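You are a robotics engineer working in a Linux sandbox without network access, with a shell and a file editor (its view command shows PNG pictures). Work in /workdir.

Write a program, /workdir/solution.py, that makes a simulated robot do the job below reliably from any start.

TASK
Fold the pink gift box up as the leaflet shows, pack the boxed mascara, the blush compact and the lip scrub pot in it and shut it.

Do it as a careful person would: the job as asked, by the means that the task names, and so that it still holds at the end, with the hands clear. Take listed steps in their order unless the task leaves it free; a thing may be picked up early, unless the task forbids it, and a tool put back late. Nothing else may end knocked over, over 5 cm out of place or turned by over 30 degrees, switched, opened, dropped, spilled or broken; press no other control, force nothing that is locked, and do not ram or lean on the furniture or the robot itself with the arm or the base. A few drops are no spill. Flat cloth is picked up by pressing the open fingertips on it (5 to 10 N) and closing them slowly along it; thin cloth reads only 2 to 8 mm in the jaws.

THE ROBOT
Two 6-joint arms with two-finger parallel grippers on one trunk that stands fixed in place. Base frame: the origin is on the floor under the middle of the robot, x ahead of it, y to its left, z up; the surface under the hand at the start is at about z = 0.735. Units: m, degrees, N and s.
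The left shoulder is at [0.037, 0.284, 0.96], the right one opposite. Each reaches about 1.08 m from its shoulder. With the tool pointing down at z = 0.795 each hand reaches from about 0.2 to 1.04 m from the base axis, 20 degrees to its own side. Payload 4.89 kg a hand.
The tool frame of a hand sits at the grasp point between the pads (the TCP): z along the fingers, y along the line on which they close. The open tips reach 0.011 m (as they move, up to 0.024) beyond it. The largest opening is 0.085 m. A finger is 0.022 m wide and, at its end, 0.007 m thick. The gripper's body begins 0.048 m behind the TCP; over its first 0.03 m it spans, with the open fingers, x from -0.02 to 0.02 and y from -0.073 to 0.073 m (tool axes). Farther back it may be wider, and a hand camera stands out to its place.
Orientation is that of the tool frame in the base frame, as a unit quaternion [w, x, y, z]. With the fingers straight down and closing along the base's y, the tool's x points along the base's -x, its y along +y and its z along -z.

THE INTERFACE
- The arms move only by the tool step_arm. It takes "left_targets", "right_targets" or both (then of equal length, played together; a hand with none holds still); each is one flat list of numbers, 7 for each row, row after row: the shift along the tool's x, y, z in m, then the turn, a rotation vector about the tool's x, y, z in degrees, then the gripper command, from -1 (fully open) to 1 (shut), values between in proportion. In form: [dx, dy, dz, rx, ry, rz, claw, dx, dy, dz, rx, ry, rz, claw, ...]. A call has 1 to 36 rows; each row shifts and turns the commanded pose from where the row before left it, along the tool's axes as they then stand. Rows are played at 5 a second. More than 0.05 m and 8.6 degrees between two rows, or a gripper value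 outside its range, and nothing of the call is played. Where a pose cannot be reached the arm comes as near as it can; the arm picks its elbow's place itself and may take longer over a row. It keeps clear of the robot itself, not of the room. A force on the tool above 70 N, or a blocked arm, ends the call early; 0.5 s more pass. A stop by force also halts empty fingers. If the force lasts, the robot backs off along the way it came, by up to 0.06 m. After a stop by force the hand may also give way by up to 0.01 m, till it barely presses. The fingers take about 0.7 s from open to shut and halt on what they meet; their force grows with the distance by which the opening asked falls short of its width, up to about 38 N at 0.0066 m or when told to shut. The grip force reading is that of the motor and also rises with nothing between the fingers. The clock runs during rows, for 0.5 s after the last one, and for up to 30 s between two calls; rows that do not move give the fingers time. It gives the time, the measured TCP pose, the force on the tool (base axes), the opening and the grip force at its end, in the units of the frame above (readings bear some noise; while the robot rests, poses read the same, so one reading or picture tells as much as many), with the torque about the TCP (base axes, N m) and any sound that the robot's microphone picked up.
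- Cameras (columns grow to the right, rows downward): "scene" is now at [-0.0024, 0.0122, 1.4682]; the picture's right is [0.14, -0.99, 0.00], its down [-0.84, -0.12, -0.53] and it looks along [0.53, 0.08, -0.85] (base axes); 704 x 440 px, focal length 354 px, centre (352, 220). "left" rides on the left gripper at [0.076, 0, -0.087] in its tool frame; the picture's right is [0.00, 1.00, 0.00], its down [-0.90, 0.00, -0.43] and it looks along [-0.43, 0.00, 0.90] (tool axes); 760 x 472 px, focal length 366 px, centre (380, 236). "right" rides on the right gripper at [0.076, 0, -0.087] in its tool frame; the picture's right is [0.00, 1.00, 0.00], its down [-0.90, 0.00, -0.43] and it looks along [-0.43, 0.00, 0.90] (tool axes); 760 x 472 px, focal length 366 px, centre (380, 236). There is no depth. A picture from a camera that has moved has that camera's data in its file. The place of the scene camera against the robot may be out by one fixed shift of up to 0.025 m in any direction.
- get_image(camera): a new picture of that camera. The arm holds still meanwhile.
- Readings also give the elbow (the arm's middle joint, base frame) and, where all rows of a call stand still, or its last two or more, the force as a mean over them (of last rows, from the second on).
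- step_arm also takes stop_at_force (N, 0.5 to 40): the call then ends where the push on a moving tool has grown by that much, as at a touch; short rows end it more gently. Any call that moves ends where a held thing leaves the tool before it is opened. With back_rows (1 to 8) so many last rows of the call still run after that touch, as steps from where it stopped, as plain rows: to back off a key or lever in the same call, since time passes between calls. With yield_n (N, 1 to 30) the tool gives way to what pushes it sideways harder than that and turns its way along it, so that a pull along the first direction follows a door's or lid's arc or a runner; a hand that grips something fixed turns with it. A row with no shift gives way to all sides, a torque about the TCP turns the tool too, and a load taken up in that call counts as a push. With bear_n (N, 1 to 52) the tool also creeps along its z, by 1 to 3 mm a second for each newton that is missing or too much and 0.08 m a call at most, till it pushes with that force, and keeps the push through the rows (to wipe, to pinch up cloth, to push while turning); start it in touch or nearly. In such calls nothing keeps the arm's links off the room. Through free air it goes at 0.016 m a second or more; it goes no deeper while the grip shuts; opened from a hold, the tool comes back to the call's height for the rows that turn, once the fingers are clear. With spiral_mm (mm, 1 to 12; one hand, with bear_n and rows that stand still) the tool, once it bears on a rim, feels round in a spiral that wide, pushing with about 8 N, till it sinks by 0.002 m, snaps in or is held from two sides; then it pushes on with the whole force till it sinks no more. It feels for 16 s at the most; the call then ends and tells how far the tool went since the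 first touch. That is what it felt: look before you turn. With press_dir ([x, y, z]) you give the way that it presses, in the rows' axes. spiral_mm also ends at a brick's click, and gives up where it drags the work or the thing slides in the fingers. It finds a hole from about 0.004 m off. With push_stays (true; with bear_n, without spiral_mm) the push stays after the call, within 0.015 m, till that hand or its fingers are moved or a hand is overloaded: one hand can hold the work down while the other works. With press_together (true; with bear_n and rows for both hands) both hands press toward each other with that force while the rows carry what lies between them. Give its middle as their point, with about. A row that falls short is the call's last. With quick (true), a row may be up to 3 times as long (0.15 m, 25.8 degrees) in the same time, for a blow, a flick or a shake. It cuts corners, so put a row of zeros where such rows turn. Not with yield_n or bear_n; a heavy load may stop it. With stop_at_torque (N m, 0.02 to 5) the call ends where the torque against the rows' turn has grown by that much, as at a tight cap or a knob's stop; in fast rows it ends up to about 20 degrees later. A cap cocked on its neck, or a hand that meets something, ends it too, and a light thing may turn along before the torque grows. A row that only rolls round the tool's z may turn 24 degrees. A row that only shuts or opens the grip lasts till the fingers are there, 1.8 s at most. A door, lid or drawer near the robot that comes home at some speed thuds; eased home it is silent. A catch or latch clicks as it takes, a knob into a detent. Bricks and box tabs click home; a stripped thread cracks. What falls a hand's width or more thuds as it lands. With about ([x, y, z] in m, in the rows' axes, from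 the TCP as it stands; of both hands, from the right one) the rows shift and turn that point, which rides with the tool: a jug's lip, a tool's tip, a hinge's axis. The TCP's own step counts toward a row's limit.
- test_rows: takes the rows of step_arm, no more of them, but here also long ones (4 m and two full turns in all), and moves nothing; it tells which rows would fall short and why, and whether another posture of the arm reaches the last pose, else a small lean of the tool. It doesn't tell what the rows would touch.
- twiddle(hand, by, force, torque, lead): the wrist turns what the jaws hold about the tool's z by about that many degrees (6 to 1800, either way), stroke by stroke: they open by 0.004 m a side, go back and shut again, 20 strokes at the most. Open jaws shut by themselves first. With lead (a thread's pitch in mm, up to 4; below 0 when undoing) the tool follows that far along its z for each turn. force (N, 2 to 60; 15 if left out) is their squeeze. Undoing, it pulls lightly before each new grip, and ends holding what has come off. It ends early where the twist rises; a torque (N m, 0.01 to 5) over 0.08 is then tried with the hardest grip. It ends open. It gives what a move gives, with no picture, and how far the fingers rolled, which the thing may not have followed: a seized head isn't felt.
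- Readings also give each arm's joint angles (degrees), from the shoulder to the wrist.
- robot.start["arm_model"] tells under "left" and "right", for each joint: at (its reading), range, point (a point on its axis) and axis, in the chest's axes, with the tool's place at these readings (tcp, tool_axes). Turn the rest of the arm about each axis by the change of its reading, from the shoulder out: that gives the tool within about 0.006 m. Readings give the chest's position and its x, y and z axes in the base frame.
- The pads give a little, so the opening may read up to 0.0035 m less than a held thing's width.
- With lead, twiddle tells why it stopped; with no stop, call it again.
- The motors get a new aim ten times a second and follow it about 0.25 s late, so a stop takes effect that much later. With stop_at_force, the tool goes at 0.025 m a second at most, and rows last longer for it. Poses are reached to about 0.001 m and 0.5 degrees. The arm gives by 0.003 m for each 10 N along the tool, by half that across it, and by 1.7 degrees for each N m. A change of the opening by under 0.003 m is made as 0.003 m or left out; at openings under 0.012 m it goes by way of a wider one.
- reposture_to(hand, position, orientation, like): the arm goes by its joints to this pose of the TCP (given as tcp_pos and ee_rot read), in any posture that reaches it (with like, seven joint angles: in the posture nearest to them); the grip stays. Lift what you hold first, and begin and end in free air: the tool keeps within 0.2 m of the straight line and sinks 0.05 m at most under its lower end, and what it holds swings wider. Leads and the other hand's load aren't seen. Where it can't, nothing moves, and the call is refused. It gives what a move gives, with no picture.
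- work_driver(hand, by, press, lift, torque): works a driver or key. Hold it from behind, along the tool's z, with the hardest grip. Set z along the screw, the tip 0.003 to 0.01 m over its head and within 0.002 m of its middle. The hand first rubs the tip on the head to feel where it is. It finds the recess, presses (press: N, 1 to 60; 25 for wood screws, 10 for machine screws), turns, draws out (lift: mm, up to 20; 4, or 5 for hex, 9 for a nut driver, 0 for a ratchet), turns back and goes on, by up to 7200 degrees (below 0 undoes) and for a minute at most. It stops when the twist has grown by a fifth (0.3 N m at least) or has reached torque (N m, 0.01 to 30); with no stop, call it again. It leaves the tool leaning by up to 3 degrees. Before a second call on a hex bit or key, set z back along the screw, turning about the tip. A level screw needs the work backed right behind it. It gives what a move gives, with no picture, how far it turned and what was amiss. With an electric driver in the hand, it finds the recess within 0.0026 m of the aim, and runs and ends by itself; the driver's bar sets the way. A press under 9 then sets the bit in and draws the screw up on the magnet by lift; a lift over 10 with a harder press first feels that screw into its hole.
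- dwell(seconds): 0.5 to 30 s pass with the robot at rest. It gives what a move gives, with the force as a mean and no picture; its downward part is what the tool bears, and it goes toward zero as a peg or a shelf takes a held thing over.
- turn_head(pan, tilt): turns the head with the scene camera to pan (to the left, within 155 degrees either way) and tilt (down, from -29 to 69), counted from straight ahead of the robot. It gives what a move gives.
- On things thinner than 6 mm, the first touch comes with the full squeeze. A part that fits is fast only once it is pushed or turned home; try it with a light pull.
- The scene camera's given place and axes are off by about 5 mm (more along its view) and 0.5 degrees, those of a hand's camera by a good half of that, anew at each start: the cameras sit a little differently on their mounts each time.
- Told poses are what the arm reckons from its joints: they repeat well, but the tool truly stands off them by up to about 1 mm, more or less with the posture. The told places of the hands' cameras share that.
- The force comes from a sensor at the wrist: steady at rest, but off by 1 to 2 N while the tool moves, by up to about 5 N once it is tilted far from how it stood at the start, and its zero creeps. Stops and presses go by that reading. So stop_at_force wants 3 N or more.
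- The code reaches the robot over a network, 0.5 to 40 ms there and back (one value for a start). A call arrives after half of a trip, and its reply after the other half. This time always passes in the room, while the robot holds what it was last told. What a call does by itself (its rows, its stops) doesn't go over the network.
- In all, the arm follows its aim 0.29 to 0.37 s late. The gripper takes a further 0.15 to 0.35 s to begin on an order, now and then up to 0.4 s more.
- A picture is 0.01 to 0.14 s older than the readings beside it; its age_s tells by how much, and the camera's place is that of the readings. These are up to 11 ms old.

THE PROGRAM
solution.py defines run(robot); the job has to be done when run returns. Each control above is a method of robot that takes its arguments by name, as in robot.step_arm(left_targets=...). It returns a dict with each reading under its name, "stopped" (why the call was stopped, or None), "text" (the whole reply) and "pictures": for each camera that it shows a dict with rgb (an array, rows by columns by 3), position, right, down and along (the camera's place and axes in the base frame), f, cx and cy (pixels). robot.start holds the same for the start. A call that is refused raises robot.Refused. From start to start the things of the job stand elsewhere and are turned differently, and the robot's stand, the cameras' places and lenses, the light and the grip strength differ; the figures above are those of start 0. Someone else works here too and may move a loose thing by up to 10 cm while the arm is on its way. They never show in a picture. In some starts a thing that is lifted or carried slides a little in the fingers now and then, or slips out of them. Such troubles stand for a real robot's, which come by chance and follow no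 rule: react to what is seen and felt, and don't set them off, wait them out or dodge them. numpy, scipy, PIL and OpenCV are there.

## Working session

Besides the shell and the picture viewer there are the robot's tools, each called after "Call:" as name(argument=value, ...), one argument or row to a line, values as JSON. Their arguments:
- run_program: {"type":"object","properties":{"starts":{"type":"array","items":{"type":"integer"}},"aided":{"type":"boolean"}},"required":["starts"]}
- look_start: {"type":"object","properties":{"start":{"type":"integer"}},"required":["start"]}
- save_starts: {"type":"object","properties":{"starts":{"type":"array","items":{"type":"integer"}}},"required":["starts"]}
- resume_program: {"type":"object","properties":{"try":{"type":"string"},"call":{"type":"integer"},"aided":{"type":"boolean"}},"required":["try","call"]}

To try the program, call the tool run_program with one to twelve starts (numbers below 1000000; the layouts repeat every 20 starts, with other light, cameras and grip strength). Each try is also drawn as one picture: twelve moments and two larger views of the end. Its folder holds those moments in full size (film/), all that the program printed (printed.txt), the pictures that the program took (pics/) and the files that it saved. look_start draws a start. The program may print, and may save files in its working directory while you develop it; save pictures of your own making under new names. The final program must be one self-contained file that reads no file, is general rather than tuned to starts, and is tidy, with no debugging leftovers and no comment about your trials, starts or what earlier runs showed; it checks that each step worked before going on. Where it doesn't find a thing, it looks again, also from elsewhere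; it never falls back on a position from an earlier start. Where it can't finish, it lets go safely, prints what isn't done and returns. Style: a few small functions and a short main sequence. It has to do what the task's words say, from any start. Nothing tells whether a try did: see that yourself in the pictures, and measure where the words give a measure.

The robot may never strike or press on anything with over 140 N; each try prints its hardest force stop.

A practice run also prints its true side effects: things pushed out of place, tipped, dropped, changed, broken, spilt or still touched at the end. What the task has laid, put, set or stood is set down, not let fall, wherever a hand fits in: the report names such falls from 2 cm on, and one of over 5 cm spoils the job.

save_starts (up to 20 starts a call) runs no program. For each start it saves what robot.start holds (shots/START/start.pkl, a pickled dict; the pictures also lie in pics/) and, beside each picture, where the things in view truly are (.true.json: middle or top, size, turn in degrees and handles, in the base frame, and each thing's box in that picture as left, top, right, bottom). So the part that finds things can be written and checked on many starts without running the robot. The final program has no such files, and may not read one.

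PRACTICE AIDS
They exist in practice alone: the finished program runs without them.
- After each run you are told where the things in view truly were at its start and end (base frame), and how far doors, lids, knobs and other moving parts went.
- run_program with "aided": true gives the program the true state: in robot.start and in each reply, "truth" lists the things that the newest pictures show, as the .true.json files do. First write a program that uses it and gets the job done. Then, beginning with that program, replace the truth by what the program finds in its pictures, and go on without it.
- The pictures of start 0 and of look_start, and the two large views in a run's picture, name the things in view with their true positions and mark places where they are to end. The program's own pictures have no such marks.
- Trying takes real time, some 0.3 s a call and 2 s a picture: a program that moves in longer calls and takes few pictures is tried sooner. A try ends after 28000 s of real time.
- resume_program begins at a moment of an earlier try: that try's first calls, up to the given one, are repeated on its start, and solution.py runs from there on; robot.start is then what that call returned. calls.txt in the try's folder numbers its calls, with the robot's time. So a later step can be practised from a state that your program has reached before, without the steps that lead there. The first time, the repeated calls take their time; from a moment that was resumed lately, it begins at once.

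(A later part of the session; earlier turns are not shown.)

```bash
cd /workdir; cat src/a_geometry.py src/c_hand.py
```

```text
"""Fold the pink gift box, pack the three cosmetics in it and shut it.

Units are metres, degrees and newtons. In the box's frame x runs to its right side, y to its lid
and z up from the table.
"""
import re
from collections import namedtuple
from contextlib import suppress
from copy import deepcopy
from itertools import permutations, product

import cv2
import numpy as np
from scipy.ndimage import map_coordinates
from scipy.optimize import least_squares
from scipy.spatial.transform import Rotation

TABLE = 0.735
CARD = 0.003
X, Y, Z = np.eye(3)


class Trouble(Exception):
    """A step did not go as it should."""


class Slipped(Trouble):
    """What the fingers held has left them."""


class OutOfReach(Trouble):
    """An arm came only as near to a pose as it could."""


# ---------------------------------------------------------------- geometry

def vec(*values):
    return np.array(values, float)


def cos_sin(angle):
    return np.cos(np.radians(angle)), np.sin(np.radians(angle))


def swing(start, toward, angle):
    """The unit vector that lies by angle from start toward a second, perpendicular one."""
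    c, s = cos_sin(angle)
    return c * start + s * toward


def rotation(axis, angle):
    return Rotation.from_rotvec(np.radians(angle) * axis).as_matrix()


def wrap(angle, period=360):
    return (angle + period / 2) % period - period / 2


class Frame:
    """A place and heading on the table."""

    def __init__(self, x=0.0, y=0.0, yaw=0.0):
        self.put(x, y, yaw)

    def put(self, x, y, yaw):
        self.pose, self.origin, self.axes = vec(x, y, wrap(yaw)), vec(x, y, TABLE), rotation(Z, yaw)

    def world(self, points):
        return np.asarray(points, float) @ self.axes.T + self.origin

    def local(self, points):
        return (np.asarray(points, float) - self.origin) @ self.axes


ROOM = Frame()


# ---------------------------------------------------------------- the blank

Panel = namedtuple("Panel", "parent hinge out length outline")


def panel(parent, hinge, out, outline):
    """A panel of the flat blank: a point on its crease, the way to its free edge and its corners."""
    hinge, outline = vec(*hinge, 0), np.pad(outline, ((0, 0), (0, 1)))
    return Panel(parent, hinge, out, np.max((outline - hinge) @ out), outline)


def band(half_width, y0, y1, end_half_width=None):
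    end = end_half_width or half_width
    return [(-half_width, y0), (half_width, y0), (end, y1), (-end, y1)]


def flank(name, s):
    """The side, ears and lid wing at one end of the box."""
    def ear(end):
        y0, y1 = np.sign(end) * vec(0.0633, abs(end) - 0.02)
        return panel(f"{name} side", (s * 0.109, y0), np.sign(end) * Y,
                     vec((0.0865, y0), (0.1317, y0), (0.1317, y1), (0.1215, end), (0.0865, end)) * (s, 1))
    side = vec((0.084, -0.0633), (0.1335, -0.0633), (0.1335, 0.0633), (0.084, 0.0633))
    wing = vec((0.0793, 0.1205), (0.095, 0.128), (0.1095, 0.1435), (0.1208, 0.168), (0.1208, 0.2173), (0.0793, 0.2314))
    tab = vec((0.029, -0.171), (0.062, -0.171), (0.06, -0.1735), (0.031, -0.1735))
    return {f"{name} side": panel("base", (s * 0.084, 0), s * X, side * (s, 1)),
            f"{name} front ear": ear(-0.1243),
            f"{name} back ear": ear(0.1196),
            f"{name} wing": panel("lid", (s * 0.0793, 0.19), s * X, wing * (s, 1)),
            f"{name} tab": panel("inner wall", (0, -0.171), -Y, tab * (s, 1))}


PANELS = {
    "base": panel(None, (0, 0.0666), -Y, band(0.084, -0.0666, 0.0666)),
    "front wall": panel("base", (0, -0.0666), -Y, band(0.0855, -0.0666, -0.1156)),
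    "wall top": panel("front wall", (0, -0.1156), -Y, band(0.0808, -0.1156, -0.1225)),
    "inner wall": panel("wall top", (0, -0.1225), -Y, band(0.0808, -0.1225, -0.171, 0.0795)),
    "back wall": panel("base", (0, 0.0666), Y, band(0.0855, 0.0666, 0.1155)),
    "lid": panel("back wall", (0, 0.1155), Y, band(0.0793, 0.1155, 0.239)),
    "flap": panel("lid", (0, 0.239), Y, band(0.0747, 0.239, 0.2792, 0.0637)),
    **flank("left", -1),
    **flank("right", 1),
}


SIZES = [len(part.outline) for part in PANELS.values()]
FIRST = np.cumsum([0] + SIZES[:-1])
OWNER = np.repeat(np.arange(len(PANELS)), SIZES)
NEXT = np.concatenate([first + np.roll(np.arange(size), -1) for first, size in zip(FIRST, SIZES)])


def cut_edges(name):
    """Which edges of a panel are cut card and not a crease."""
    outline = PANELS[name].outline
    creases = [part for other, part in PANELS.items() if name in (other, part.parent)]
    on_crease = np.array([abs((outline - part.hinge) @ part.out) < 1e-4 for part in creases])
    return ~np.any(on_crease & np.roll(on_crease, -1, axis=1), axis=0)


CUT = np.concatenate([cut_edges(name) for name in PANELS])


class Box(Frame):
    """What is known of the box: its place, the angle of each crease and which of them can spring."""

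    def __init__(self, x, y, yaw, angles=None):
        super().__init__(x, y, yaw)
        self.angles, self.loose = dict(angles or dict.fromkeys(PANELS, 0.0)), set()

    def expect(self, angles, loose=True):
        self.angles.update(angles)
        self.loose = self.loose | set(angles) if loose else self.loose - set(angles)

    def corners(self, eye, face=1):
        """The corners of all panels, each on the face that it turns to the eye (-1: away from it)."""
        placed, corners = {None: (self.axes, self.world(Z * CARD / 2))}, []
        for name, part in PANELS.items():
            axes, shift = placed[part.parent]
            folded = axes @ rotation(np.cross(part.out, Z), self.angles[name])
            shift = shift + (axes - folded) @ part.hinge
            placed[name] = folded, shift
            lift = Z * face * np.sign((eye - shift) @ folded[:, 2]) * CARD / 2
            corners.append((part.outline + lift) @ folded.T + shift)
        return np.concatenate(corners)

    def rim(self):
        """Points along all edges, in the box's frame."""
        corners = self.local(self.corners(self.world(Z)))
        return np.concatenate(np.linspace(corners, corners[NEXT], 6))


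# ---------------------------------------------------------------- the hands

Stop = namedtuple("Stop", "tip axes opening", defaults=(None, 0.0))


def attitude(camera, *leans):
    """Fingers down with the camera toward a heading, then the wrist leant by (heading, angle) pairs."""
    axes = rotation(Z, camera) @ np.diag([1.0, -1, -1])
    for heading, angle in leans:
        axes = rotation(swing(Y, -X, heading), angle) @ axes
    return axes


UPRIGHT, FROM_FRONT, FROM_BACK = attitude(180), attitude(-90, (-90, 22)), attitude(90, (90, 22))


def tip_depth(opening):
    """How far the fingertips reach beyond the TCP."""
    return np.sqrt(0.0575 ** 2 - (opening / 2 - 0.0057) ** 2) - 0.0337


def girth(axes, direction):
    """How far the shut fingertips stand out from their middle in a direction."""
    return abs(direction @ axes[:, :2]) @ vec(0.011, 0.0065)


def claw(opening):
    return float(np.clip(1 - 2 * opening / 0.085, -1, 1))


class Hand:
    """One arm, steered by the middle of its fingertips."""

    def __init__(self, robot, name):
        self.robot, self.name, self.camera, self.reading = robot, name, Camera(), robot.start
        self.base = vec(*robot.start["arm_model"][name]["point"][0][:2])
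        self.opening, self.pressing, self.heard = min(self.read("gripper_width"), 0.085), False, ""
        self.sync()

    def read(self, what):
        return np.array(self.reading[f"{self.name}_{what}"])

    def measured(self):
        axes = Rotation.from_quat(np.roll(self.read("ee_rot"), -1)).as_matrix()
        return self.read("tcp_pos") + axes[:, 2] * tip_depth(self.opening), axes

    def sync(self):
        self.tip, self.axes = self.measured()

    def where(self, frame):
        return frame.local(self.measured()[0])

    def force(self, frame):
        return self.read("contact_force") @ frame.axes

    def rows(self, frame, stops, step, turn):
        """The rows that lead through the stops, and the tip, axes and opening that they end in."""
        rows, tip, axes, opening = [], self.tip, self.axes, self.opening
        for stop in stops:
            shift, widen = frame.world(stop.tip) - tip, stop.opening - opening
            spin = np.zeros(3) if stop.axes is None else Rotation.from_matrix(axes.T @ frame.axes @ stop.axes).as_rotvec(True)
            count = int(np.ceil(max(1, np.linalg.norm(shift) / step, np.linalg.norm(spin) / turn, abs(widen) / 0.025)))
            for _ in range(count):
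                tcp, old_axes = tip - axes[:, 2] * tip_depth(opening), axes
                tip, axes, opening = tip + shift / count, axes @ rotation(spin / count, 1), opening + widen / count
                rows.append([*(tip - axes[:, 2] * tip_depth(opening) - tcp) @ old_axes, *spin / count, claw(opening)])
        return rows, (tip, axes, opening)

    def play(self, rows, **options):
        """Play rows; tell whether they ended at a touch that was asked for."""
        for first in range(0, len(rows), 36):
            targets = {f"{self.name}_targets": np.ravel(rows[first:first + 36]).tolist()}
            if self.take(self.robot.step_arm(**targets, **options)):
                return True
        return False

    def take(self, reply):
        self.reading, why = reply, reply["stopped"]
        self.heard += " ".join(re.findall("heard: (.*)", reply["text"]))
        if why or "out of reach" in reply["text"]:
            self.sync()
        if "out of reach" in reply["text"]:
            raise OutOfReach("a pose is out of reach")
        if why and "as much as was asked" not in why:
            raise (Slipped if "left the tool" in why else Trouble)(why)
        return bool(why)

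    def move(self, frame, *stops, step=0.035, turn=8, **options):
        rows, (self.tip, self.axes, self.opening) = self.rows(frame, stops, step, turn)
        return self.play(rows, **options)

    def shift(self, frame, by, **options):
        return self.move(frame, Stop(frame.local(self.tip) + by, None, self.opening), **options)

    def wait(self, seconds):
        self.take(self.robot.dwell(seconds=seconds))

    def press(self, frame, direction, force, shifts=np.zeros((6, 3)), stay=True):
        """Push in a direction with a force, while shifting by the given steps."""
        into_tool = frame.axes.T @ self.axes
        rows = [[*shift @ into_tool, 0, 0, 0, claw(self.opening)] for shift in shifts]
        self.pressing = stay
        self.play(rows, bear_n=force, press_dir=(direction @ into_tool).tolist(), push_stays=stay)
        self.tip = self.measured()[0]

    def back_off(self, frame, by, step=0.008):
        """Leave what is being pressed and take the bearings anew in free air."""
        self.pressing = False
        self.shift(frame, by, step=step)
        self.sync()

    def rise(self, height=0.11):
        with suppress(OutOfReach):
            if self.pressing:
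                self.back_off(ROOM, 0.022 * Z)
            if self.tip[2] < TABLE + height - 0.002:
                self.shift(ROOM, (TABLE + height - self.tip[2]) * Z)

    def grip(self, opening):
        """Bring the fingers to an opening where they are, and give them time to get there."""
        self.move(ROOM, *[Stop(ROOM.local(self.tip), None, opening)] * 5)

    def holds_card(self):
        return 0.001 < self.read("gripper_width") < 0.006

    def let_go(self, opening):
        """Open the fingers and lift them out."""
        with suppress(Slipped):
            self.grip(opening)
        with suppress(Slipped):
            self.shift(ROOM, 0.045 * Z, step=0.012)
        self.sync()
        self.rise()

    def view(self):
        self.wait(0.5)
        self.sync()
        return View(self.robot.get_image(camera=self.name)["pictures"][self.name], self.camera)


def side_by_side(rows):
    """Both hands' rows as the arguments of one call; the hand with fewer rows waits at its end."""
    count = max(map(len, rows.values()))
    return {f"{hand.name}_targets": np.ravel(own + [[0] * 6 + own[-1][6:]] * (count - len(own))).tolist()
            for hand, own in rows.items()}


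def move_together(frame, paths, **options):
    """Lead both hands through their stops in step, one row for each stop; tell whether they ended at a touch."""
    rows = {}
    for hand, stops in paths.items():
        rows[hand], (hand.tip, hand.axes, hand.opening) = hand.rows(frame, stops, 1, 90)
    reply = next(iter(paths)).robot.step_arm(**side_by_side(rows), **options)
    return any([hand.take(reply) for hand in paths])


def in_reach(frame, paths):
    """Whether the hands can follow their paths together; the first stop of each only leads there."""
    rows = {hand: hand.rows(frame, path, 10, 360)[0] for hand, path in paths.items()}
    text = next(iter(paths)).robot.test_rows(**side_by_side(rows))["text"]
    return set(re.findall(r"\d+", " ".join(re.findall(r"fall short: row ([\d, ]+)", text)))) <= {"1"}
```

```bash
cd /workdir; cat src/d_job.py; cat src/z_dev.py; cat build.py off.py expbase.py
```

```text
# ---------------------------------------------------------------- finding, placing and holding the box

SLIDE_LEFT, SLIDE_RIGHT = Stop(vec(0, 0.2, CARD), attitude(90, (90, 22), (0, 10))), Stop(vec(0, -0.005, CARD), FROM_FRONT)


def above(stop, height=0.11):
    return stop._replace(tip=vec(*stop.tip[:2], height))


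def overview(hand, y, heading):
    """A picture from high up, taken in front of the shelf that hangs over the table."""
    low = Stop(vec(0.41, y, 0.25), attitude(heading))
    hand.move(ROOM, low, above(low, 0.42))
    view = hand.view()
    hand.move(ROOM, low)
    return view


class Job:
    """The two hands, the box and what stands round it."""

    def __init__(self, robot):
        self.robot, self.left, self.right = robot, Hand(robot, "left"), Hand(robot, "right")
        self.box, self.around, self.places, self.edge_error = Box(0.45, 0.2, 0), None, {}, 0.0

    def other(self, hand):
        return self.right if hand is self.left else self.left

    def park(self, hand):
        hand.rise(0.16)
        aside = 0.32 if hand is self.left else -0.32
        hand.move(ROOM, Stop(vec(0.43, self.box.pose[1] + aside, 0.24), UPRIGHT))

    def repeat(self, what, attempt, tries=4):
        """Repeat an attempt until it tells of success, and back off after any trouble."""
        for _ in range(tries):
            try:
                if attempt():
                    return
            except Trouble as trouble:
                print(f"{what}: {trouble}")
                self.back_away()
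        raise Trouble(f"{what} did not work")

    def back_away(self):
        """Let go of any pinched card and lift both hands."""
        for hand in (self.left, self.right):
            with suppress(Trouble, self.robot.Refused):
                if hand.holds_card():
                    hand.let_go(0.03)
        with suppress(Trouble, self.robot.Refused):
            self.lift_hands()

    def look(self, hand, stop, *unsure):
        """Update the box from the stop or from higher up; where it is not as expected, search the table for it."""
        box, other = self.box, self.other(hand)
        for searches_left in (2, 1, 0):
            rocked = other.pressing and other.where(box)[1] > 0.12 and "back wall" in box.loose
            box.expect({"base": 6.0 * rocked}, rocked)
            for place in (stop, above(stop, 0.25)):
                with suppress(OutOfReach):
                    hand.move(box, place)
                view = hand.view()
                seen = best_fit(box, view, unsure)
                if agreement(view, seen) > 0.58:
                    box.put(*seen.pose)
                    box.angles.update(seen.angles)
                    return
            if searches_left:
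                self.park(other)
                search_box(box, overview(hand, box.pose[1], 180), box.pose[2] + np.arange(-45, 46, 5))
        raise Trouble("the box is not to be seen as it should be")

    def shortfall(self, place, rim, tips):
        """By how much the card or the fingertips would come too near to other things or the table's edge."""
        rim, tips = Frame(*place).world(rim), Frame(*place).world(tips)
        return max(0, 0.02 - self.around.clearance(rim).min(), self.around.edge - 0.025 - rim[:, 0].min(),
                   0.04 - self.around.clearance(tips).min(), self.around.edge + 0.025 - tips[:, 0].min())

    def clear_places(self, yaw, tips, leftmost):
        """Places with room for the fingertips and for the box to turn to the yaw; the clearest and nearest first."""
        pose, rim = self.box.pose, self.box.rim()
        yaws = np.linspace(pose[2], pose[2] + wrap(yaw - pose[2]), 1 + int(np.ceil(abs(wrap(yaw - pose[2])) / 10)))

        def cost(place):
            lack = max(self.shortfall((*place, turned), rim, tips) for turned in yaws) - 0.006 * (place == tuple(pose[:2]))
            return np.hypot(*place - pose[:2]) + 15 * max(lack, 0) if lack < 0.02 and place[1] < leftmost else np.inf
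        places = [tuple(pose[:2])] + [(x, y) for x in np.arange(0.33, 0.6, 0.01) for y in np.arange(-0.06, leftmost, 0.02)]
        return [place for price, place in sorted((cost(place), place) for place in places) if price < np.inf]

    def room_for(self, paths):
        """The best place for the box at which the hands can follow their paths, or None if it lies there."""
        tips, too_near = [stop.tip for path in paths.values() for stop in path if stop.tip[2] < 0.06], {}
        yaw = self.box.pose[2]
        for x, y in self.clear_places(yaw, tips, 0.295):
            here = (x, y) == tuple(self.box.pose[:2])
            spare = 0.004 if here else 0.009
            if x > too_near.get(y, 0) and in_reach(Frame(x - spare, y + spare, yaw), paths):
                return None if here else Frame(x, y, yaw)
            too_near[y] = max(x, too_near.get(y, 0))
        raise Trouble("there is no room to work on the box")

    def hold(self, hand, grip, force):
        hand.rise()
        hand.move(self.box, above(grip), above(grip, grip.tip[2] + 0.009))
        hand.press(self.box, -Z, force)
        if hand.where(self.box)[2] < grip.tip[2] - 0.008:
            raise Trouble("the box is not under the fingertip")

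    def lift_hands(self):
        for hand in sorted((self.left, self.right), key=lambda hand: -hand.tip[2]):
            hand.rise()

    def bring(self, stops):
        """Lift the hands and bring them to their stops, first the one that makes way for the other."""
        def advance(hand):
            return (self.box.world(stops[hand].tip) - hand.tip)[1] * (1 if hand is self.right else -1)
        self.lift_hands()
        for hand in sorted(stops, key=advance):
            hand.move(self.box, stops[hand])

    def slide(self, goal, grips):
        """Press on the card with both hands and slide it to the goal; they go further, as the card lags."""
        box, way = self.box, vec(*(goal.pose - self.box.pose)[:2], wrap(goal.pose[2] - self.box.pose[2]))
        self.bring({hand: above(grip) for hand, grip in grips.items()})
        for hand, grip in grips.items():
            self.hold(hand, grip, 10)
        length = np.hypot(*way[:2])
        lead = way * (*[1.1 + 0.003 / max(length, 0.003)] * 2, 1.1)
        count = min(int(max(length / 0.005, abs(way[2]) / 1.5)) + 2, 30)
        frames = [Frame(*box.pose + share * lead) for share in np.clip(np.arange(-2, count + 3) / count, 0, 1)]
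        paths = {hand: [Stop(ROOM.local(frame.world(box.local(hand.tip))), frame.axes @ box.axes.T @ hand.axes) for frame in frames]
                 for hand in grips}
        box.put(*goal.pose)
        move_together(ROOM, paths, bear_n=10)
        self.lift_hands()

    def secure(self, holder, grip, path, force=35):
        """Have the box held at the grip, at a place where the other hand can follow the path, and seen by it."""
        worker = self.other(holder)
        for _ in range(7):
            held = holder.pressing and np.linalg.norm(holder.where(self.box) - grip.tip) < 0.012
            if not held:
                self.bring({holder: above(grip), worker: path[0]})
            self.look(worker, path[0])
            goal = self.room_for({holder: [above(grip), grip], worker: path})
            if goal:
                self.slide(goal, {self.left: SLIDE_LEFT, self.right: SLIDE_RIGHT})
            elif held and np.linalg.norm(holder.where(self.box) - grip.tip) < 0.012:
                return
            else:
                self.hold(holder, grip, force)
        raise Trouble("the box could not be held in place")


def survey(job):
    """Find the blank, learn each camera's mount from it and map what stands round it."""
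    for hand in (job.left, job.right):
        hand.move(ROOM, Stop(vec(0.41, hand.tip[1], hand.tip[2] - TABLE)))
    views = [overview(job.right, -0.19, 90), overview(job.right, -0.22, 180)]
    for y in (0.28, 0.1, 0.45):
        views.append(overview(job.left, y, 180))
        job.box.put(0.45, y, 0)
        if search_box(job.box, views[-1], range(0, 360, 5)) > 0.6:
            break
    else:
        raise Trouble("the flat box was not found")
    fit_box(job.box, views[-1:])
    for hand in (job.left, job.right):
        job.park(job.other(hand))
        views += calibrate(job, hand)
    job.around = Surroundings(views)
    job.places = {item.name: job.around.tray for item in ITEMS}


def calibrate(job, hand):
    """Look at the flat blank from several sides and fit the camera's mount to all of these views."""
    for _ in range(3):
        centre, views = Frame(min(job.box.pose[0], 0.46), job.box.pose[1]), []
        for x, y, z, heading in ((0, -0.1, 0.22, 180), (0, -0.03, 0.19, 270), (0, 0.05, 0.13, 180), (0, 0.03, 0.19, 90), (0, 0, 0.26, 180)):
            hand.move(centre, Stop(vec(x, y, z), attitude(heading)))
            views.append(hand.view())
        fit_box(job.box, views, hand.camera)
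        if min(agreement(view, job.box) for view in views) > 0.75:
            return views
        hand.camera.mount = np.zeros(6)
        search_box(job.box, views[-1], job.box.pose[2] + np.arange(-45, 46, 5))
    raise Trouble("the pictures of the flat box do not agree")


def turning_grips(job, goal):
    """Two small panels far apart, as the blank only turns with fingertips that press near its corners."""
    box, turn = job.box, wrap(goal.pose[2] - job.box.pose[2])
    spots = [part.outline.mean(axis=0) + Z * CARD for name, part in PANELS.items() if name.endswith(("ear", "wing"))]
    ends, unturn = (box, Frame(*goal.pose + (0, 0, 0.1 * turn))), rotation(Z, -box.pose[2] - turn / 2)

    def roomy(left, right):
        on_table = min(left[0], right[0]) > job.around.edge + 0.02
        return on_table and left[1] - right[1] > 0.1 and np.linalg.norm(right[:2] - job.left.base) > 0.3
    for left, right in sorted(permutations(spots, 2), key=lambda pair: -np.linalg.norm(pair[0] - pair[1])):
        grips = {job.left: Stop(left, unturn @ FROM_BACK), job.right: Stop(right, unturn @ FROM_FRONT)}
        paths = {hand: [above(grip), grip, above(grip)] for hand, grip in grips.items()}
        if all(roomy(*end.world([left, right])) for end in ends) and all(in_reach(end, paths) for end in ends):
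            return grips
    return None


def turn_step(job):
    """Turn the blank a little, or slide it to where it can be turned; tell whether its lid lies to the left."""
    box = job.box
    job.park(job.right)
    job.look(job.left, Stop(vec(0, 0.03, 0.24), box.axes.T @ UPRIGHT))
    yaw = wrap(box.pose[2] - 80) + 80
    if abs(yaw) < 3:
        return True
    turned = yaw - np.clip(yaw, -26, 26)
    for place in job.clear_places(turned, [0 * X], 0.435)[:12]:
        goal = Frame(*place, turned if place == tuple(box.pose[:2]) else yaw)
        grips = turning_grips(job, goal)
        if grips:
            job.slide(goal, grips)
            return False
    raise Trouble("there is no room to turn the blank")


def turn_blank(job):
    job.repeat("turning the blank", lambda: turn_step(job), 20)


# ================================================================ DEV ONLY
import sys, pickle, time, traceback
sys.path.insert(0, '/workdir')
import lib as _lib, dev as _dev
_SH = {k: v for k, v in _lib.SHORT.items()}; _SH.update({'base': 'B', 'flap': 'FL', 'left wing': 'LW', 'right wing': 'RW'})
_LOG = []
def log(*a):
    _LOG.append(' '.join(str(x) for x in a)); open('log.txt', 'w').write('\n'.join(_LOG) + '\n')
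class Spy:
    def __init__(s, r, n=0): s._r = r; s.start = {'arm_model': {'left': {'point': [[.06, .42]]}, 'right': {'point': [[.06, -.42]]}}, **r.start}; s.Refused = r.Refused; s.n = n; s.truth = r.start.get('truth'); s.clock = 0; s.tests = 0; s.seen = set()
    def __getattr__(s, k):
        f = getattr(s._r, k)
        def g(**kw):
            r = f(**kw); s.n += 1
            if k == 'test_rows': s.tests += 1; s.test = r['text']; return r
            if 'truth' in r: s.truth = r['truth']
            s.clock = r.get('clock', s.clock)
            if k != 'get_image':
                if r['stopped'] and 'as much as was asked' not in r['stopped']: log(f'   #{s.n} !', r['stopped'][:150])
                for l in _lib.extra(r):
                    if l not in s.seen or 'heard' in l: s.seen.add(l); log(f'   #{s.n} >', l[:250])
            return r
        return g
def _state(job, keys=None):
    r = job.robot
    if not r.truth: return ''
    t = _lib.truth({'truth': r.truth}); s = ''
    if 'pink gift box' in t:
        F = _dev.true_frame({'truth': r.truth}); d = (job.box.origin - F.o) @ job.box.axes * 1000
        s = f"err({d[0]:.1f},{d[1]:.1f},{wrap(job.box.pose[2]-F.yaw):.1f})"
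    return s + ''.join(f" {_SH[k]}={job.box.angles[k]:.0f}/{t[_SH[k]]:.0f}" if _SH[k] in t else f" {_SH[k]}={job.box.angles[k]:.0f}" for k in sorted(keys or job.box.loose))
_agree = agreement; _last = {}
def agreement(view, box):
    a = _agree(view, box); _last['a'] = a; _last['eye'] = view.told_eye; _last['n'] = len(confirmed(view, box))
    if a < 0.58: log('   low agreement', round(a, 2), _last['n'], box.pose.round(3))
    return a
_look = Job.look
def look(job, hand, stop, *unsure):
    before = (job.box.pose.copy(), dict(job.box.angles), set(job.box.loose))
    try: _look(job, hand, stop, *unsure)
    finally:
        _looks.append(dict(n=job.robot.n, hand=hand.name, before=before, after=(job.box.pose.copy(), dict(job.box.angles)), unsure=unsure, eye=_last.get('eye'), mount=hand.camera.mount, colour=hand.camera.table_colour, truth=job.robot.truth)); pickle.dump(_looks, open('looks.pkl', 'wb'))
    log(f" #{job.robot.n} {job.robot.clock:.0f}s look {hand.name[0]} {','.join(unsure)} ({job.box.pose[0]:.3f},{job.box.pose[1]:.3f},{job.box.pose[2]:.1f}) a={_last['a']:.2f}/{_last['n']}", _state(job))
Job.look = look; _looks = []
_slide = Job.slide
def slide(job, goal, grips):
    log(f' #{job.robot.n} slide', job.box.pose.round(3), '->', goal.pose.round(3), 'tests', job.robot.tests, [g.tip[:2].round(2).tolist() for g in grips.values()]); _slide(job, goal, grips)
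Job.slide = slide
_find = find_item
def find_item(item, view, allowed):
    p = _find(item, view, allowed); t = _lib.truth({'truth': _job[0].robot.truth or []}).get(item.name)
    if p is not None and (not t or np.linalg.norm((p.origin - t['centre'])[:2]) > 0.008): log(f'  #{_job[0].robot.n} item', item.name, p and p.pose.round(3), t and t['centre'])
    return p
def _trace(name):
    f = getattr(Hand, name)
    def g(h, *a, **k):
        try: return f(h, *a, **k)
        finally:
            if VERBOSE:
                job = _job[0]; t = _lib.truth({'truth': job.robot.truth or []})
                log(f"      #{job.robot.n} {h.name[0]} {name} {(h.where(job.box)*1000).round(1)} F{h.force(job.box).round(1)} w{h.read('gripper_width')} g{h.read('grasp_force')}", ' '.join(f'{k}={t[k]:.0f}' for k in _SH.values() if k in t and abs(t[k] - _seen.get(k, 0)) > 1.5 and not _seen.update({k: t[k]})))
    setattr(Hand, name, g)
_seen = {}
for _n in ('move', 'press', 'wait'): _trace(_n)
_job = []
def _dump(job):
    a = job.around
    return dict(box=(job.box.pose, job.box.angles, job.box.loose), around=a and (a.tray.pose, a.leaflet.pose, a.edge), places={k: v.pose for k, v in job.places.items()},
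                hands=[(h.tip, h.axes, h.opening, h.pressing, h.camera.mount, h.camera.table_colour) for h in (job.left, job.right)], n=job.robot.n)
def _load(job, d):
    job.box.put(*d['box'][0]); job.box.angles, job.box.loose = d['box'][1:]
    job.around = a = Surroundings.__new__(Surroundings); a.tray, a.leaflet, a.edge = Frame(*d['around'][0]), Frame(*d['around'][1]), d['around'][2]
    job.places = {k: Frame(*v) for k, v in d['places'].items()}; job.robot.n = d['n']
    for h, v in zip((job.left, job.right), d['hands']): h.tip, h.axes, h.opening, h.pressing, h.camera.mount, h.camera.table_colour = v
def run(robot):
    job = Job(Spy(robot)); _job[:] = [job]; first = 0; t0 = time.time(); states = {}
    if RESUME: first = RESUME[1]; states = pickle.load(open(f'/workdir/runs/{RESUME[0]}/states.pkl', 'rb')); _load(job, states[first])
    for k in range(first, min(LAST + 1, len(STEPS))):
        states[k] = pickle.loads(pickle.dumps(_dump(job))); pickle.dump(states, open('states.pkl', 'wb'))
        log(f'== {k} {STEPS[k][0]} #{job.robot.n} {job.robot.clock:.0f}s real {time.time()-t0:.0f}s')
        try: STEPS[k][1](job)
        except Exception as e:
            log(traceback.format_exc()[-900:], getattr(job.robot, 'test', '')[:400] if 'test' in job.robot.__dict__ else ''); print('FAILED in', k, repr(e)[:200]); break
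        if k == 0: a = job.around; log(' tray', a.tray.pose.round(3), 'leaflet', a.leaflet.pose.round(3), 'edge', round(a.edge, 3), job.box.pose.round(3), _state(job), *[h.camera.mount.round(3) for h in (job.left, job.right)])
    else:
        states[k + 1] = _dump(job); pickle.dump(states, open('states.pkl', 'wb'))
    log(f'== end #{job.robot.n} {job.robot.clock:.0f}s real {time.time()-t0:.0f}s', _state(job))
import sys,glob
mode=sys.argv[1]; opt=dict(a.split('=') for a in sys.argv[2:])
s=''.join(open(f).read() for f in sorted(glob.glob('/workdir/src/[a-y]_*.py')))
if mode=='dev':
    res=opt.get('resume'); res=(res.split(':')[0],int(res.split(':')[1])) if res else None
    s+=f"\n\nVERBOSE={int(opt.get('v',0))}; LAST={int(opt.get('last',99))}; RESUME={res!r}\n"+open('/workdir/src/z_dev.py').read()
    if 'exp' in opt: s+='\n'+open(opt['exp']).read()
    if res:
        import pickle; print('resume at call',pickle.load(open(f'/workdir/runs/{res[0]}/states.pkl','rb'))[res[1]]['n'])
compile(s,'solution.py','exec'); open('/workdir/solution.py','w').write(s); print(len(s.split('\n')),'lines')
"""offline replay of the calibration of a final-build run"""
import os; os.environ['OMP_NUM_THREADS']='1'
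from vis import *
def pics(run):
    calls=[l.split() for l in open(f'/workdir/runs/{run}/calls.txt')]; imgs=[int(c[0]) for c in calls if c[-1]=='get_image' and c[0].isdigit()]
    fs=sorted(glob.glob(f'/workdir/runs/{run}/pics/*.png'),key=lambda f:int(f.split('/')[-1].split('_')[0])); return list(zip(imgs,fs[-len(imgs):]))
def calib(run):
    P=pics(run); cams={'left':Camera(),'right':Camera()}; V=[View(picture(f),cams['left' if 'left' in f else 'right']) for n,f in P[:13]]
    b=Box(0.45,0.28,0); search_box(b,V[2],range(0,360,5)); fit_box(b,V[2:3]); fit_box(b,V[3:8],cams['left']); fit_box(b,V[8:13],cams['right'])
    return cams,Surroundings(V),b
def at_call(robot, run, step, call, opening=(0, 0)):
    job = Job(Spy(robot)); _job[:] = [job]
    _load(job, pickle.load(open(f'/workdir/runs/{run}/states.pkl', 'rb'))[step]); job.robot.n = call
    lk = [l for l in pickle.load(open(f'/workdir/runs/{run}/looks.pkl', 'rb')) if l['n'] <= call][-1]
    job.box.put(*lk['after'][0]); job.box.angles.update(lk['after'][1]); job.box.loose = set(lk['before'][2])
    for h, o in zip((job.left, job.right), opening):
        h.opening = o; h.sync(); h.pressing = h.read('contact_force')[2] > 15
    return job
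```

```bash
cd /workdir; cat src/b_seeing.py
```

```text
# ---------------------------------------------------------------- seeing

class Camera:
    """What is learnt about a hand's camera: its mount's error and the colour it gives the table."""

    def __init__(self):
        self.mount, self.table_colour = np.zeros(6), None


class View:
    """One picture, with its colours counted from the table's."""

    def __init__(self, picture, camera):
        self.camera, self.focus, self.centre = camera, picture["f"], vec(picture["cx"], picture["cy"]) - 0.5
        self.told_eye = vec(*picture["position"])
        self.told_axes = np.column_stack([picture["right"], picture["down"], picture["along"]])
        rgb = cv2.GaussianBlur(picture["rgb"].astype(np.float32), (0, 0), 0.8) + 2
        if camera.table_colour is None:
            lit = rgb[rgb[..., 1] > 0.7 * np.median(rgb[..., 1])]
            camera.table_colour = np.median(lit / lit[:, 1:2], axis=0)
        red, green, blue = np.moveaxis(rgb / camera.table_colour, -1, 0)
        exposure = np.percentile(green, 75)
        self.light = (red + green + blue) / 3 / exposure
        self.pink = (red + blue - 2 * green) / exposure
        self.red, self.blue = np.log(red / green), np.log(blue / green)
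        rows, columns = np.indices(green.shape)
        self.past_fingers = rows < self.centre[1] + 0.08 * self.focus + 0.7 * abs(columns - self.centre[0])

    def place(self):
        mount = self.camera.mount
        return self.told_eye + self.told_axes @ mount[:3], self.told_axes @ rotation(mount[3:], 1)

    def pixels(self, points):
        eye, axes = self.place()
        seen = (points - eye) @ axes
        return self.centre + self.focus * seen[..., :2] / np.maximum(seen[..., 2:], 1e-6)

    def rays(self, pixels):
        return np.concatenate([(pixels - self.centre) / self.focus, np.ones_like(pixels[..., :1])], axis=-1)

    def sample(self, layer, pixels):
        return map_coordinates(layer, [pixels[..., 1], pixels[..., 0]], order=1, cval=np.nan)

    def lines(self, box):
        """The panels' edges as lines in the picture, positive on the panel's side."""
        eye, axes = self.place()
        corners = (box.corners(eye) - eye) @ axes
        lines = np.cross(corners, corners[NEXT])
        inward = np.sum(lines * np.add.reduceat(corners, FIRST)[OWNER], axis=1)
        return lines * (np.sign(inward) / np.hypot(lines[:, 0], lines[:, 1]))[:, None]

    def depths(self, box, pixels):
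        """How far away the nearest panel lies at each pixel; inf where there is none."""
        eye, axes = self.place()
        corners, rays = (box.corners(eye) - eye) @ axes, self.rays(pixels)
        normals = np.cross(corners[FIRST + 1] - corners[FIRST], corners[FIRST + 2] - corners[FIRST])
        within = np.minimum.reduceat(rays @ self.lines(box).T, FIRST, axis=-1) > 0
        return np.where(within, np.sum(normals * corners[FIRST], axis=1) / (rays @ normals.T), np.inf).min(axis=-1)


def outline_points(view, box):
    """Where the pink should end, against the room or a white cut edge: edge, pixel and outward direction."""
    eye, axes = view.place()
    front, back = box.corners(eye), box.corners(eye, -1)
    counts = np.ceil(np.linalg.norm(front[NEXT] - front, axis=1) / 0.003).astype(int)
    edge = np.repeat(np.arange(len(front)), counts)
    share = np.concatenate([(np.arange(n) + 0.5) / n for n in counts])[:, None]
    point, behind = (ends[edge] * (1 - share) + ends[NEXT[edge]] * share for ends in (front, back))
    pixel, out, depth = view.pixels(point), -view.lines(box)[edge, :2], (point - eye) @ axes[:, 2]
    inner, *outer = view.depths(box, np.array([pixel + gap * out for gap in (-3, 1, 4, 8)]))
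    white = CUT[edge] & (np.sum((view.pixels(behind) - pixel) * out, axis=1) > 2.5) & (outer[0] > depth + 0.002)
    keep = np.isfinite(view.sample(view.pink, pixel)) & (abs(inner - depth) < 0.02)
    keep &= white | np.all(np.isinf(outer), axis=0)
    return edge[keep], pixel[keep], out[keep]


def pink_edges(view, pixel, out, reach):
    """How far along out, within reach pixels, the pink ends at each point; nan where it does not."""
    steps = np.arange(-reach - 2, reach + 3)
    profile = view.sample(view.pink, pixel[:, None] + steps[:, None] * out[:, None])
    drop = np.nan_to_num(profile[:, :-2] - profile[:, 2:])
    best = np.argmax(drop[:, 1:-1] * np.exp(-(steps[2:-2] / reach) ** 2 / 2), axis=1) + 1
    before, peak, after = (drop[np.arange(len(best)), best + k] for k in (-1, 0, 1))
    offset = steps[best + 1] + (after - before) / np.maximum(2 * (2 * peak - before - after), 1e-6)
    least = 0.06 * np.clip(view.sample(view.light, pixel + offset[:, None] * out), 0.45, 1)
    return np.where((peak > least) & (peak >= before) & (peak >= after), offset, np.nan)


def fit_box(box, views, camera=None):
    """Fit the box's place, the loose creases and, if given, a camera's mount to the pink outline."""
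    loose = sorted(box.loose)
    start = np.r_[box.pose, [box.angles[name] for name in loose], camera.mount if camera else []]
    spread = np.r_[0.01, 0.01, 3, [6] * len(loose), [0.004] * 3 + [0.5] * 3 if camera else []]

    def adopt(change):
        values = start + change * spread
        box.put(*values[:3])
        box.angles.update(zip(loose, values[3:]))
        if camera:
            camera.mount = values[-6:]

    def misses(change, matches):
        adopt(change)
        off = np.concatenate([view.focus * np.sum(view.lines(box)[edge] * rays, axis=1)
                              for view, edge, rays in matches])
        return np.r_[np.sign(off) * np.sqrt(np.log1p((6 * off / reach) ** 2)), 2 * change]

    change = np.zeros(len(start))
    for reach in (24, 12, 6, 4):
        matches = []
        for view in views:
            edge, pixel, out = outline_points(view, box)
            offset = pink_edges(view, pixel, out, reach)
            found = np.isfinite(offset)
            matches.append((view, edge[found], view.rays((pixel + offset[:, None] * out)[found])))
        change = least_squares(misses, change, args=(matches,), xtol=1e-3, max_nfev=12).x
        adopt(change)


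def confirmed(view, box, reach=3):
    """For each expected outline point that no finger hides, whether the picture agrees."""
    _, pixel, out = outline_points(view, box)
    inner = pixel - 5 * out
    shown = (view.sample(view.light, inner) > 0.3) | (view.sample(view.pink, inner) > 0.1)
    shown &= view.sample(view.past_fingers, pixel) > 0
    return abs(pink_edges(view, pixel[shown], out[shown], 2 * reach)) < reach


def agreement(view, box):
    agrees = confirmed(view, box)
    return agrees.sum() / max(len(agrees), 40)


def support(view, box, reach=3):
    return np.sum(confirmed(view, box, reach) - 0.3)


def best_fit(box, view, unsure):
    """A copy of the box fitted to the view, from its expected shape or from the best of all angles of the unsure creases."""
    def variant(angles):
        other = deepcopy(box)
        other.angles.update(zip(unsure, angles))
        return other
    expected = vec(*[box.angles[name] for name in unsure])
    guesses = [variant(expected)]
    if unsure:
        scan = product(*[np.arange(-40 * name.endswith("ear"), 100, 2.5 * len(unsure)) for name in unsure])
        guesses.append(variant(max(scan, key=lambda angles: support(view, variant(angles), 5) - 0.08 * abs(angles - expected).sum())))
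    for guess in guesses:
        fit_box(guess, [view])
    return max(guesses, key=lambda guess: support(view, guess))


CELL = 0.002
PLAN = np.stack(np.meshgrid(np.arange(0.1, 0.8, CELL), np.arange(-0.6, 0.7, CELL), [TABLE], indexing="ij"), -1)[:, :, 0]


def from_above(views, evidence, height=0.0):
    """A plan of the table at a height, with the views' mean evidence; nan where none of them sees it."""
    layers = np.array([view.sample(np.where(view.past_fingers, evidence(view), np.nan), view.pixels(PLAN + Z * height))
                       for view in views])
    seen = np.isfinite(layers).sum(axis=0)
    return np.nansum(layers, axis=0) / np.where(seen, seen, np.nan)


def best_match(plan, kernels, radius, yaws, allowed=True):
    """The frame in which the weakest of the kernels answers best, and that answer."""
    steps = np.arange(-int(radius / CELL), int(radius / CELL) + 1) * CELL
    offsets = np.stack(np.meshgrid(steps, steps, [0], indexing="ij"), -1)[:, :, 0]
    plan, found = np.nan_to_num(plan).astype(np.float32), []
    for yaw in yaws:
        answer = np.min([cv2.filter2D(plan, -1, kernel.astype(np.float32), borderType=cv2.BORDER_CONSTANT)
                         for kernel in kernels(offsets @ rotation(Z, yaw))], axis=0)
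        answer = np.where(allowed, cv2.GaussianBlur(answer, (0, 0), 1.5), -np.inf)
        peak = np.unravel_index(np.argmax(answer), answer.shape)
        found.append((answer[peak], *PLAN[peak][:2], yaw))
    score, *place = max(found)
    return Frame(*place), score


def outside(points, half, corner=0.0):
    """How far points lie outside a rectangle of half-sizes half with rounded corners."""
    beyond = abs(points[..., :2]) - half + corner
    return np.linalg.norm(np.maximum(beyond, 0), axis=-1) + np.minimum(beyond.max(axis=-1), 0) - corner


def patch(half, corner, rim, sides=(X, -X, Y, -Y)):
    """Kernels that compare a shape's inside with the rim round each of its sides."""
    def kernels(points):
        distance, beyond = outside(points, half, corner), abs(points[..., :2]) - half
        inside, ring = distance < 0, (distance > 0.002) & (distance < rim)
        parts = [ring & (points @ side > 0) & (beyond @ abs(side[:2]) >= beyond.max(axis=-1)) for side in sides]
        return [inside / inside.sum() - part / part.sum() for part in parts]
    return kernels, np.hypot(*half) + rim


def pinkness(view):
    return np.where(view.pink > 0.2 * np.maximum(view.light, 0.3), 1.0, np.where(view.light > 0.35, -1.0, 0.0))


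def paleness(view):
    return np.where((view.blue - view.red < 0.35) & (view.light > 0.4), np.clip(view.blue - view.red, -0.1, 0.2), 0)


def search_box(box, view, yaws):
    """Put the box where its shape covers the most pink and the least table; tell the share that it covers."""
    steps = np.arange(-0.3, 0.3, CELL)
    grid = np.stack(np.meshgrid(steps, steps, [0], indexing="ij"), -1)[:, :, 0]
    shape = np.isfinite(view.depths(box, view.pixels(box.world(grid)))).astype(float)

    def kernels(points):
        cells = np.moveaxis((points[..., :2] - steps[0]) / CELL, -1, 0)
        return [map_coordinates(shape / shape.sum(), cells, order=0)]
    place, score = best_match(from_above([view], pinkness), kernels, 0.3, yaws)
    box.put(*place.pose)
    return score


class Surroundings:
    """What the box and the fingers have to keep clear of: the tray, the leaflet and the table's near edge."""

    def __init__(self, views):
        foot, leaflet = best_match(from_above(views, paleness), *patch(vec(0.02, LEAFLET[1]), 0, 0.03, [-X]), range(-40, 41, 2))
        self.leaflet = Frame(*foot.world(X * (LEAFLET[0] - 0.02))[:2], foot.pose[2])
        self.tray, tray = best_match(from_above(views, paleness, 0.014), *patch(TRAY, 0.015, 0.02), range(0, 180, 3),
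                                     outside(self.leaflet.local(PLAN), LEAFLET) > 0.075)
        if min(tray, leaflet) < 0.03:
            raise Trouble("the tray or the leaflet was not found")
        dark = from_above(views, lambda view: view.light < 0.45)[:, abs(PLAN[0, :, 1] - 0.15) < 0.25]
        floor = np.sum(dark > 0.5, axis=1) > np.sum(dark <= 0.5, axis=1)
        self.edge = PLAN[floor & (PLAN[:, 0, 0] < 0.4), 0, 0].max(initial=0.1)

    def clearance(self, points):
        return np.minimum(outside(self.tray.local(points), TRAY), outside(self.leaflet.local(points), LEAFLET))


TRAY, LEAFLET = vec(0.125, 0.08), vec(0.097, 0.21)


def navy(view):
    return np.clip((view.blue - view.red - 0.1 - 0.08 * view.light) / 0.1, 0, 1)


def orange(view):
    return np.clip(np.minimum(view.red - 0.1, -2 * view.blue) / 0.12, 0, 1)


def white(view):
    cool = view.blue - view.red
    return np.clip(np.minimum(cool, 0.25) * np.minimum(view.light, 1.4) * (view.light > 0.6) * (cool < 0.32) - 0.1, 0, 1) * 8


Item = namedtuple("Item", "name half corner height colour least_score goal heading")

ITEMS = (Item("boxed mascara", vec(0.052, 0.01), 0, 0.020, navy, 0.42, (0, 0.038), 180),
         Item("blush compact", vec(0.027, 0.027), 0.027, 0.019, orange, 0.25, (-0.025, -0.013), 270),
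         Item("lip scrub pot", vec(0.0205, 0.0205), 0.0205, 0.021, white, 0.38, (0.038, -0.01), 180))


def find_item(item, view, allowed):
    """Where the view shows the item, or None."""
    plan = from_above([view], item.colour, 0.004 + 0.8 * item.height)
    allowed = allowed & (cv2.erode(np.isfinite(plan).astype(np.uint8), np.ones((23, 23))) > 0)
    yaws = [0] if item.corner else range(0, 180, 3)
    place, score = best_match(plan, *patch(item.half, item.corner, 0.012), yaws, allowed)
    return place if score > item.least_score else None
```

```bash
cd /workdir; for s in 128 139; do echo == $s; cat runs/068_start$s/printed.txt | tail -20; tail -75 runs/068_start$s/calls.txt | cut -c1-120 | awk '{printf "%s | ", $0} END {print ""}'; ls runs/068_start$s/pics | tail -14 | tr '\n' ' '; done; head -5 runs/068_start128/calls.txt; ls runs/068_start128
```

```text
== 128
packing the boxed mascara: stopped in row 5 (right hand): the held thing left the tool; the commanded pose is now the measured one
packing the blush compact: the blush compact is not between the fingers
packing the blush compact: the fingers met something over the blush compact
packing the blush compact: the fingers met something over the blush compact
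packing the blush compact: the fingers met something over the blush compact
packing the blush compact: the fingers met something over the blush compact
Stopped: packing the blush compact did not work. Not done: packing, shutting the lid.
507 900.8 s test_rows | 508 902.5 s step_arm | 509 904.7 s step_arm | 510 906.4 s step_arm | 511 908.0 s step_arm | 512 912.4 s step_arm | 513 914.2 s step_arm | 514 919.9 s step_arm | 515 922.0 s step_arm | 516 923.4 s step_arm | 517 924.5 s step_arm | 518 925.5 s step_arm | 519 926.5 s step_arm | 520 927.6 s dwell | 521 927.6 s get_image | 522 933.2 s step_arm | 523 934.2 s dwell | 524 934.3 s get_image | 525 938.0 s step_arm | 526 939.0 s dwell | 527 939.1 s get_image | 528 943.2 s test_rows | 529 943.2 s test_rows | 530 945.1 s step_arm | 531 947.3 s step_arm | 532 949.0 s step_arm | 533 950.6 s step_arm | 534 952.3 s step_arm | 535 953.7 s step_arm | 536 954.8 s step_arm | 537 955.8 s step_arm | 538 959.1 s step_arm | 539 960.1 s dwell | 540 960.2 s get_image | 541 963.6 s step_arm | 542 964.7 s dwell | 543 964.7 s get_image | 544 969.0 s test_rows | 545 969.0 s test_rows | 546 971.0 s step_arm | 547 973.3 s step_arm | 548 974.6 s step_arm | 549 978.1 s step_arm | 550 979.1 s dwell | 551 979.1 s get_image | 552 983.1 s step_arm | 553 984.1 s dwell | 554 984.2 s get_image | 555 988.3 s test_rows | 556 988.4 s test_rows | 557 990.0 s step_arm | 558 992.3 s step_arm | 559 993.6 s step_arm | 560 996.2 s step_arm | 561 997.3 s dwell | 562 997.3 s get_image | 563 1000.3 s step_arm | 564 1001.3 s dwell | 565 1001.4 s get_image | 566 1005.2 s test_rows | 567 1005.2 s test_rows | 568 1006.9 s step_arm | 569 1009.2 s step_arm | 570 1010.5 s step_arm | 571 1013.3 s step_arm | 572 1014.3 s dwell | 573 1014.4 s get_image | 574 1017.5 s step_arm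 | 575 1018.6 s dwell | 576 1018.6 s get_image | 577 1022.7 s test_rows | 578 1022.8 s test_rows | 579 1024.4 s step_arm | 580 1026.8 s step_arm | 581 1028.0 s step_arm | 
598_right.json 598_right.png 606_right.json 606_right.png 609_right.json 609_right.png 618_right.json 618_right.png 621_right.json 621_right.png 629_right.json 629_right.png 632_right.json 632_right.png == 139
packing the boxed mascara: the fingers met something over the boxed mascara
packing the boxed mascara: the fingers met something over the boxed mascara
packing the boxed mascara: the fingers met something over the boxed mascara
packing the boxed mascara: the fingers met something over the boxed mascara
packing the boxed mascara: the fingers met something over the boxed mascara
Stopped: packing the boxed mascara did not work. Not done: packing, shutting the lid.
468 807.0 s step_arm | 469 809.3 s step_arm | 470 813.3 s step_arm | 471 816.8 s dwell | 472 820.1 s step_arm | 473 823.0 s step_arm | 474 826.9 s step_arm | 475 834.3 s step_arm | 476 839.8 s dwell | 477 844.9 s step_arm | 478 846.0 s step_arm | 479 847.8 s step_arm | 480 850.0 s step_arm | 481 851.5 s step_arm | 482 854.6 s step_arm | 483 855.6 s dwell | 484 855.6 s get_image | 485 857.7 s step_arm | 486 858.7 s dwell | 487 858.7 s get_image | 488 862.1 s step_arm | 489 863.1 s dwell | 490 863.1 s get_image | 491 868.4 s step_arm | 492 869.4 s dwell | 493 869.4 s get_image | 494 873.5 s test_rows | 495 873.5 s test_rows | 496 877.4 s step_arm | 497 879.2 s step_arm | 498 880.5 s step_arm | 499 884.5 s step_arm | 500 885.5 s dwell | 501 885.5 s get_image | 502 888.9 s step_arm | 503 889.9 s dwell | 504 889.9 s get_image | 505 893.9 s test_rows | 506 893.9 s test_rows | 507 898.4 s step_arm | 508 900.7 s step_arm | 509 901.9 s step_arm | 510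 905.3 s step_arm | 511 906.3 s dwell | 512 906.3 s get_image | 513 909.7 s step_arm | 514 910.7 s dwell | 515 910.7 s get_image | 516 914.9 s test_rows | 517 914.9 s test_rows | 518 918.8 s step_arm | 519 921.1 s step_arm | 520 922.3 s step_arm | 521 926.3 s step_arm | 522 927.3 s dwell | 523 927.3 s get_image | 524 930.5 s step_arm | 525 931.5 s dwell | 526 931.5 s get_image | 527 936.0 s test_rows | 528 936.0 s test_rows | 529 939.7 s step_arm | 530 941.9 s step_arm | 531 943.2 s step_arm | 532 947.1 s step_arm | 533 948.1 s dwell | 534 948.2 s get_image | 535 951.6 s step_arm | 536 952.6 s dwell | 537 952.6 s get_image | 538 956.6 s test_rows | 539 956.6 s test_rows | 540 960.5 s step_arm | 541 962.7 s step_arm | 542 964.0 s step_arm | 
557_right.json 557_right.png 566_right.json 566_right.png 569_right.json 569_right.png 577_right.json 577_right.png 580_right.json 580_right.png 589_right.json 589_right.png 592_right.json 592_right.png 1 2.5 s step_arm
2 4.5 s step_arm
3 8.6 s step_arm
4 9.6 s dwell
5 9.7 s get_image
calls.txt
film
film.png
pics
printed.txt
solution.py
```

```bash
cd /workdir; python - <<'E'
from PIL import Image
fs=['runs/068_start128/pics/609_right.png','runs/068_start128/pics/632_right.png','runs/068_start139/pics/557_right.png','runs/068_start139/pics/592_right.png']
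W=Image.new('RGB',(1520,944))
for i,f in enumerate(fs): W.paste(Image.open(f),((i%2)*760,(i//2)*472))
W.save('v/a.png')
E
```

```text
(no output)
```

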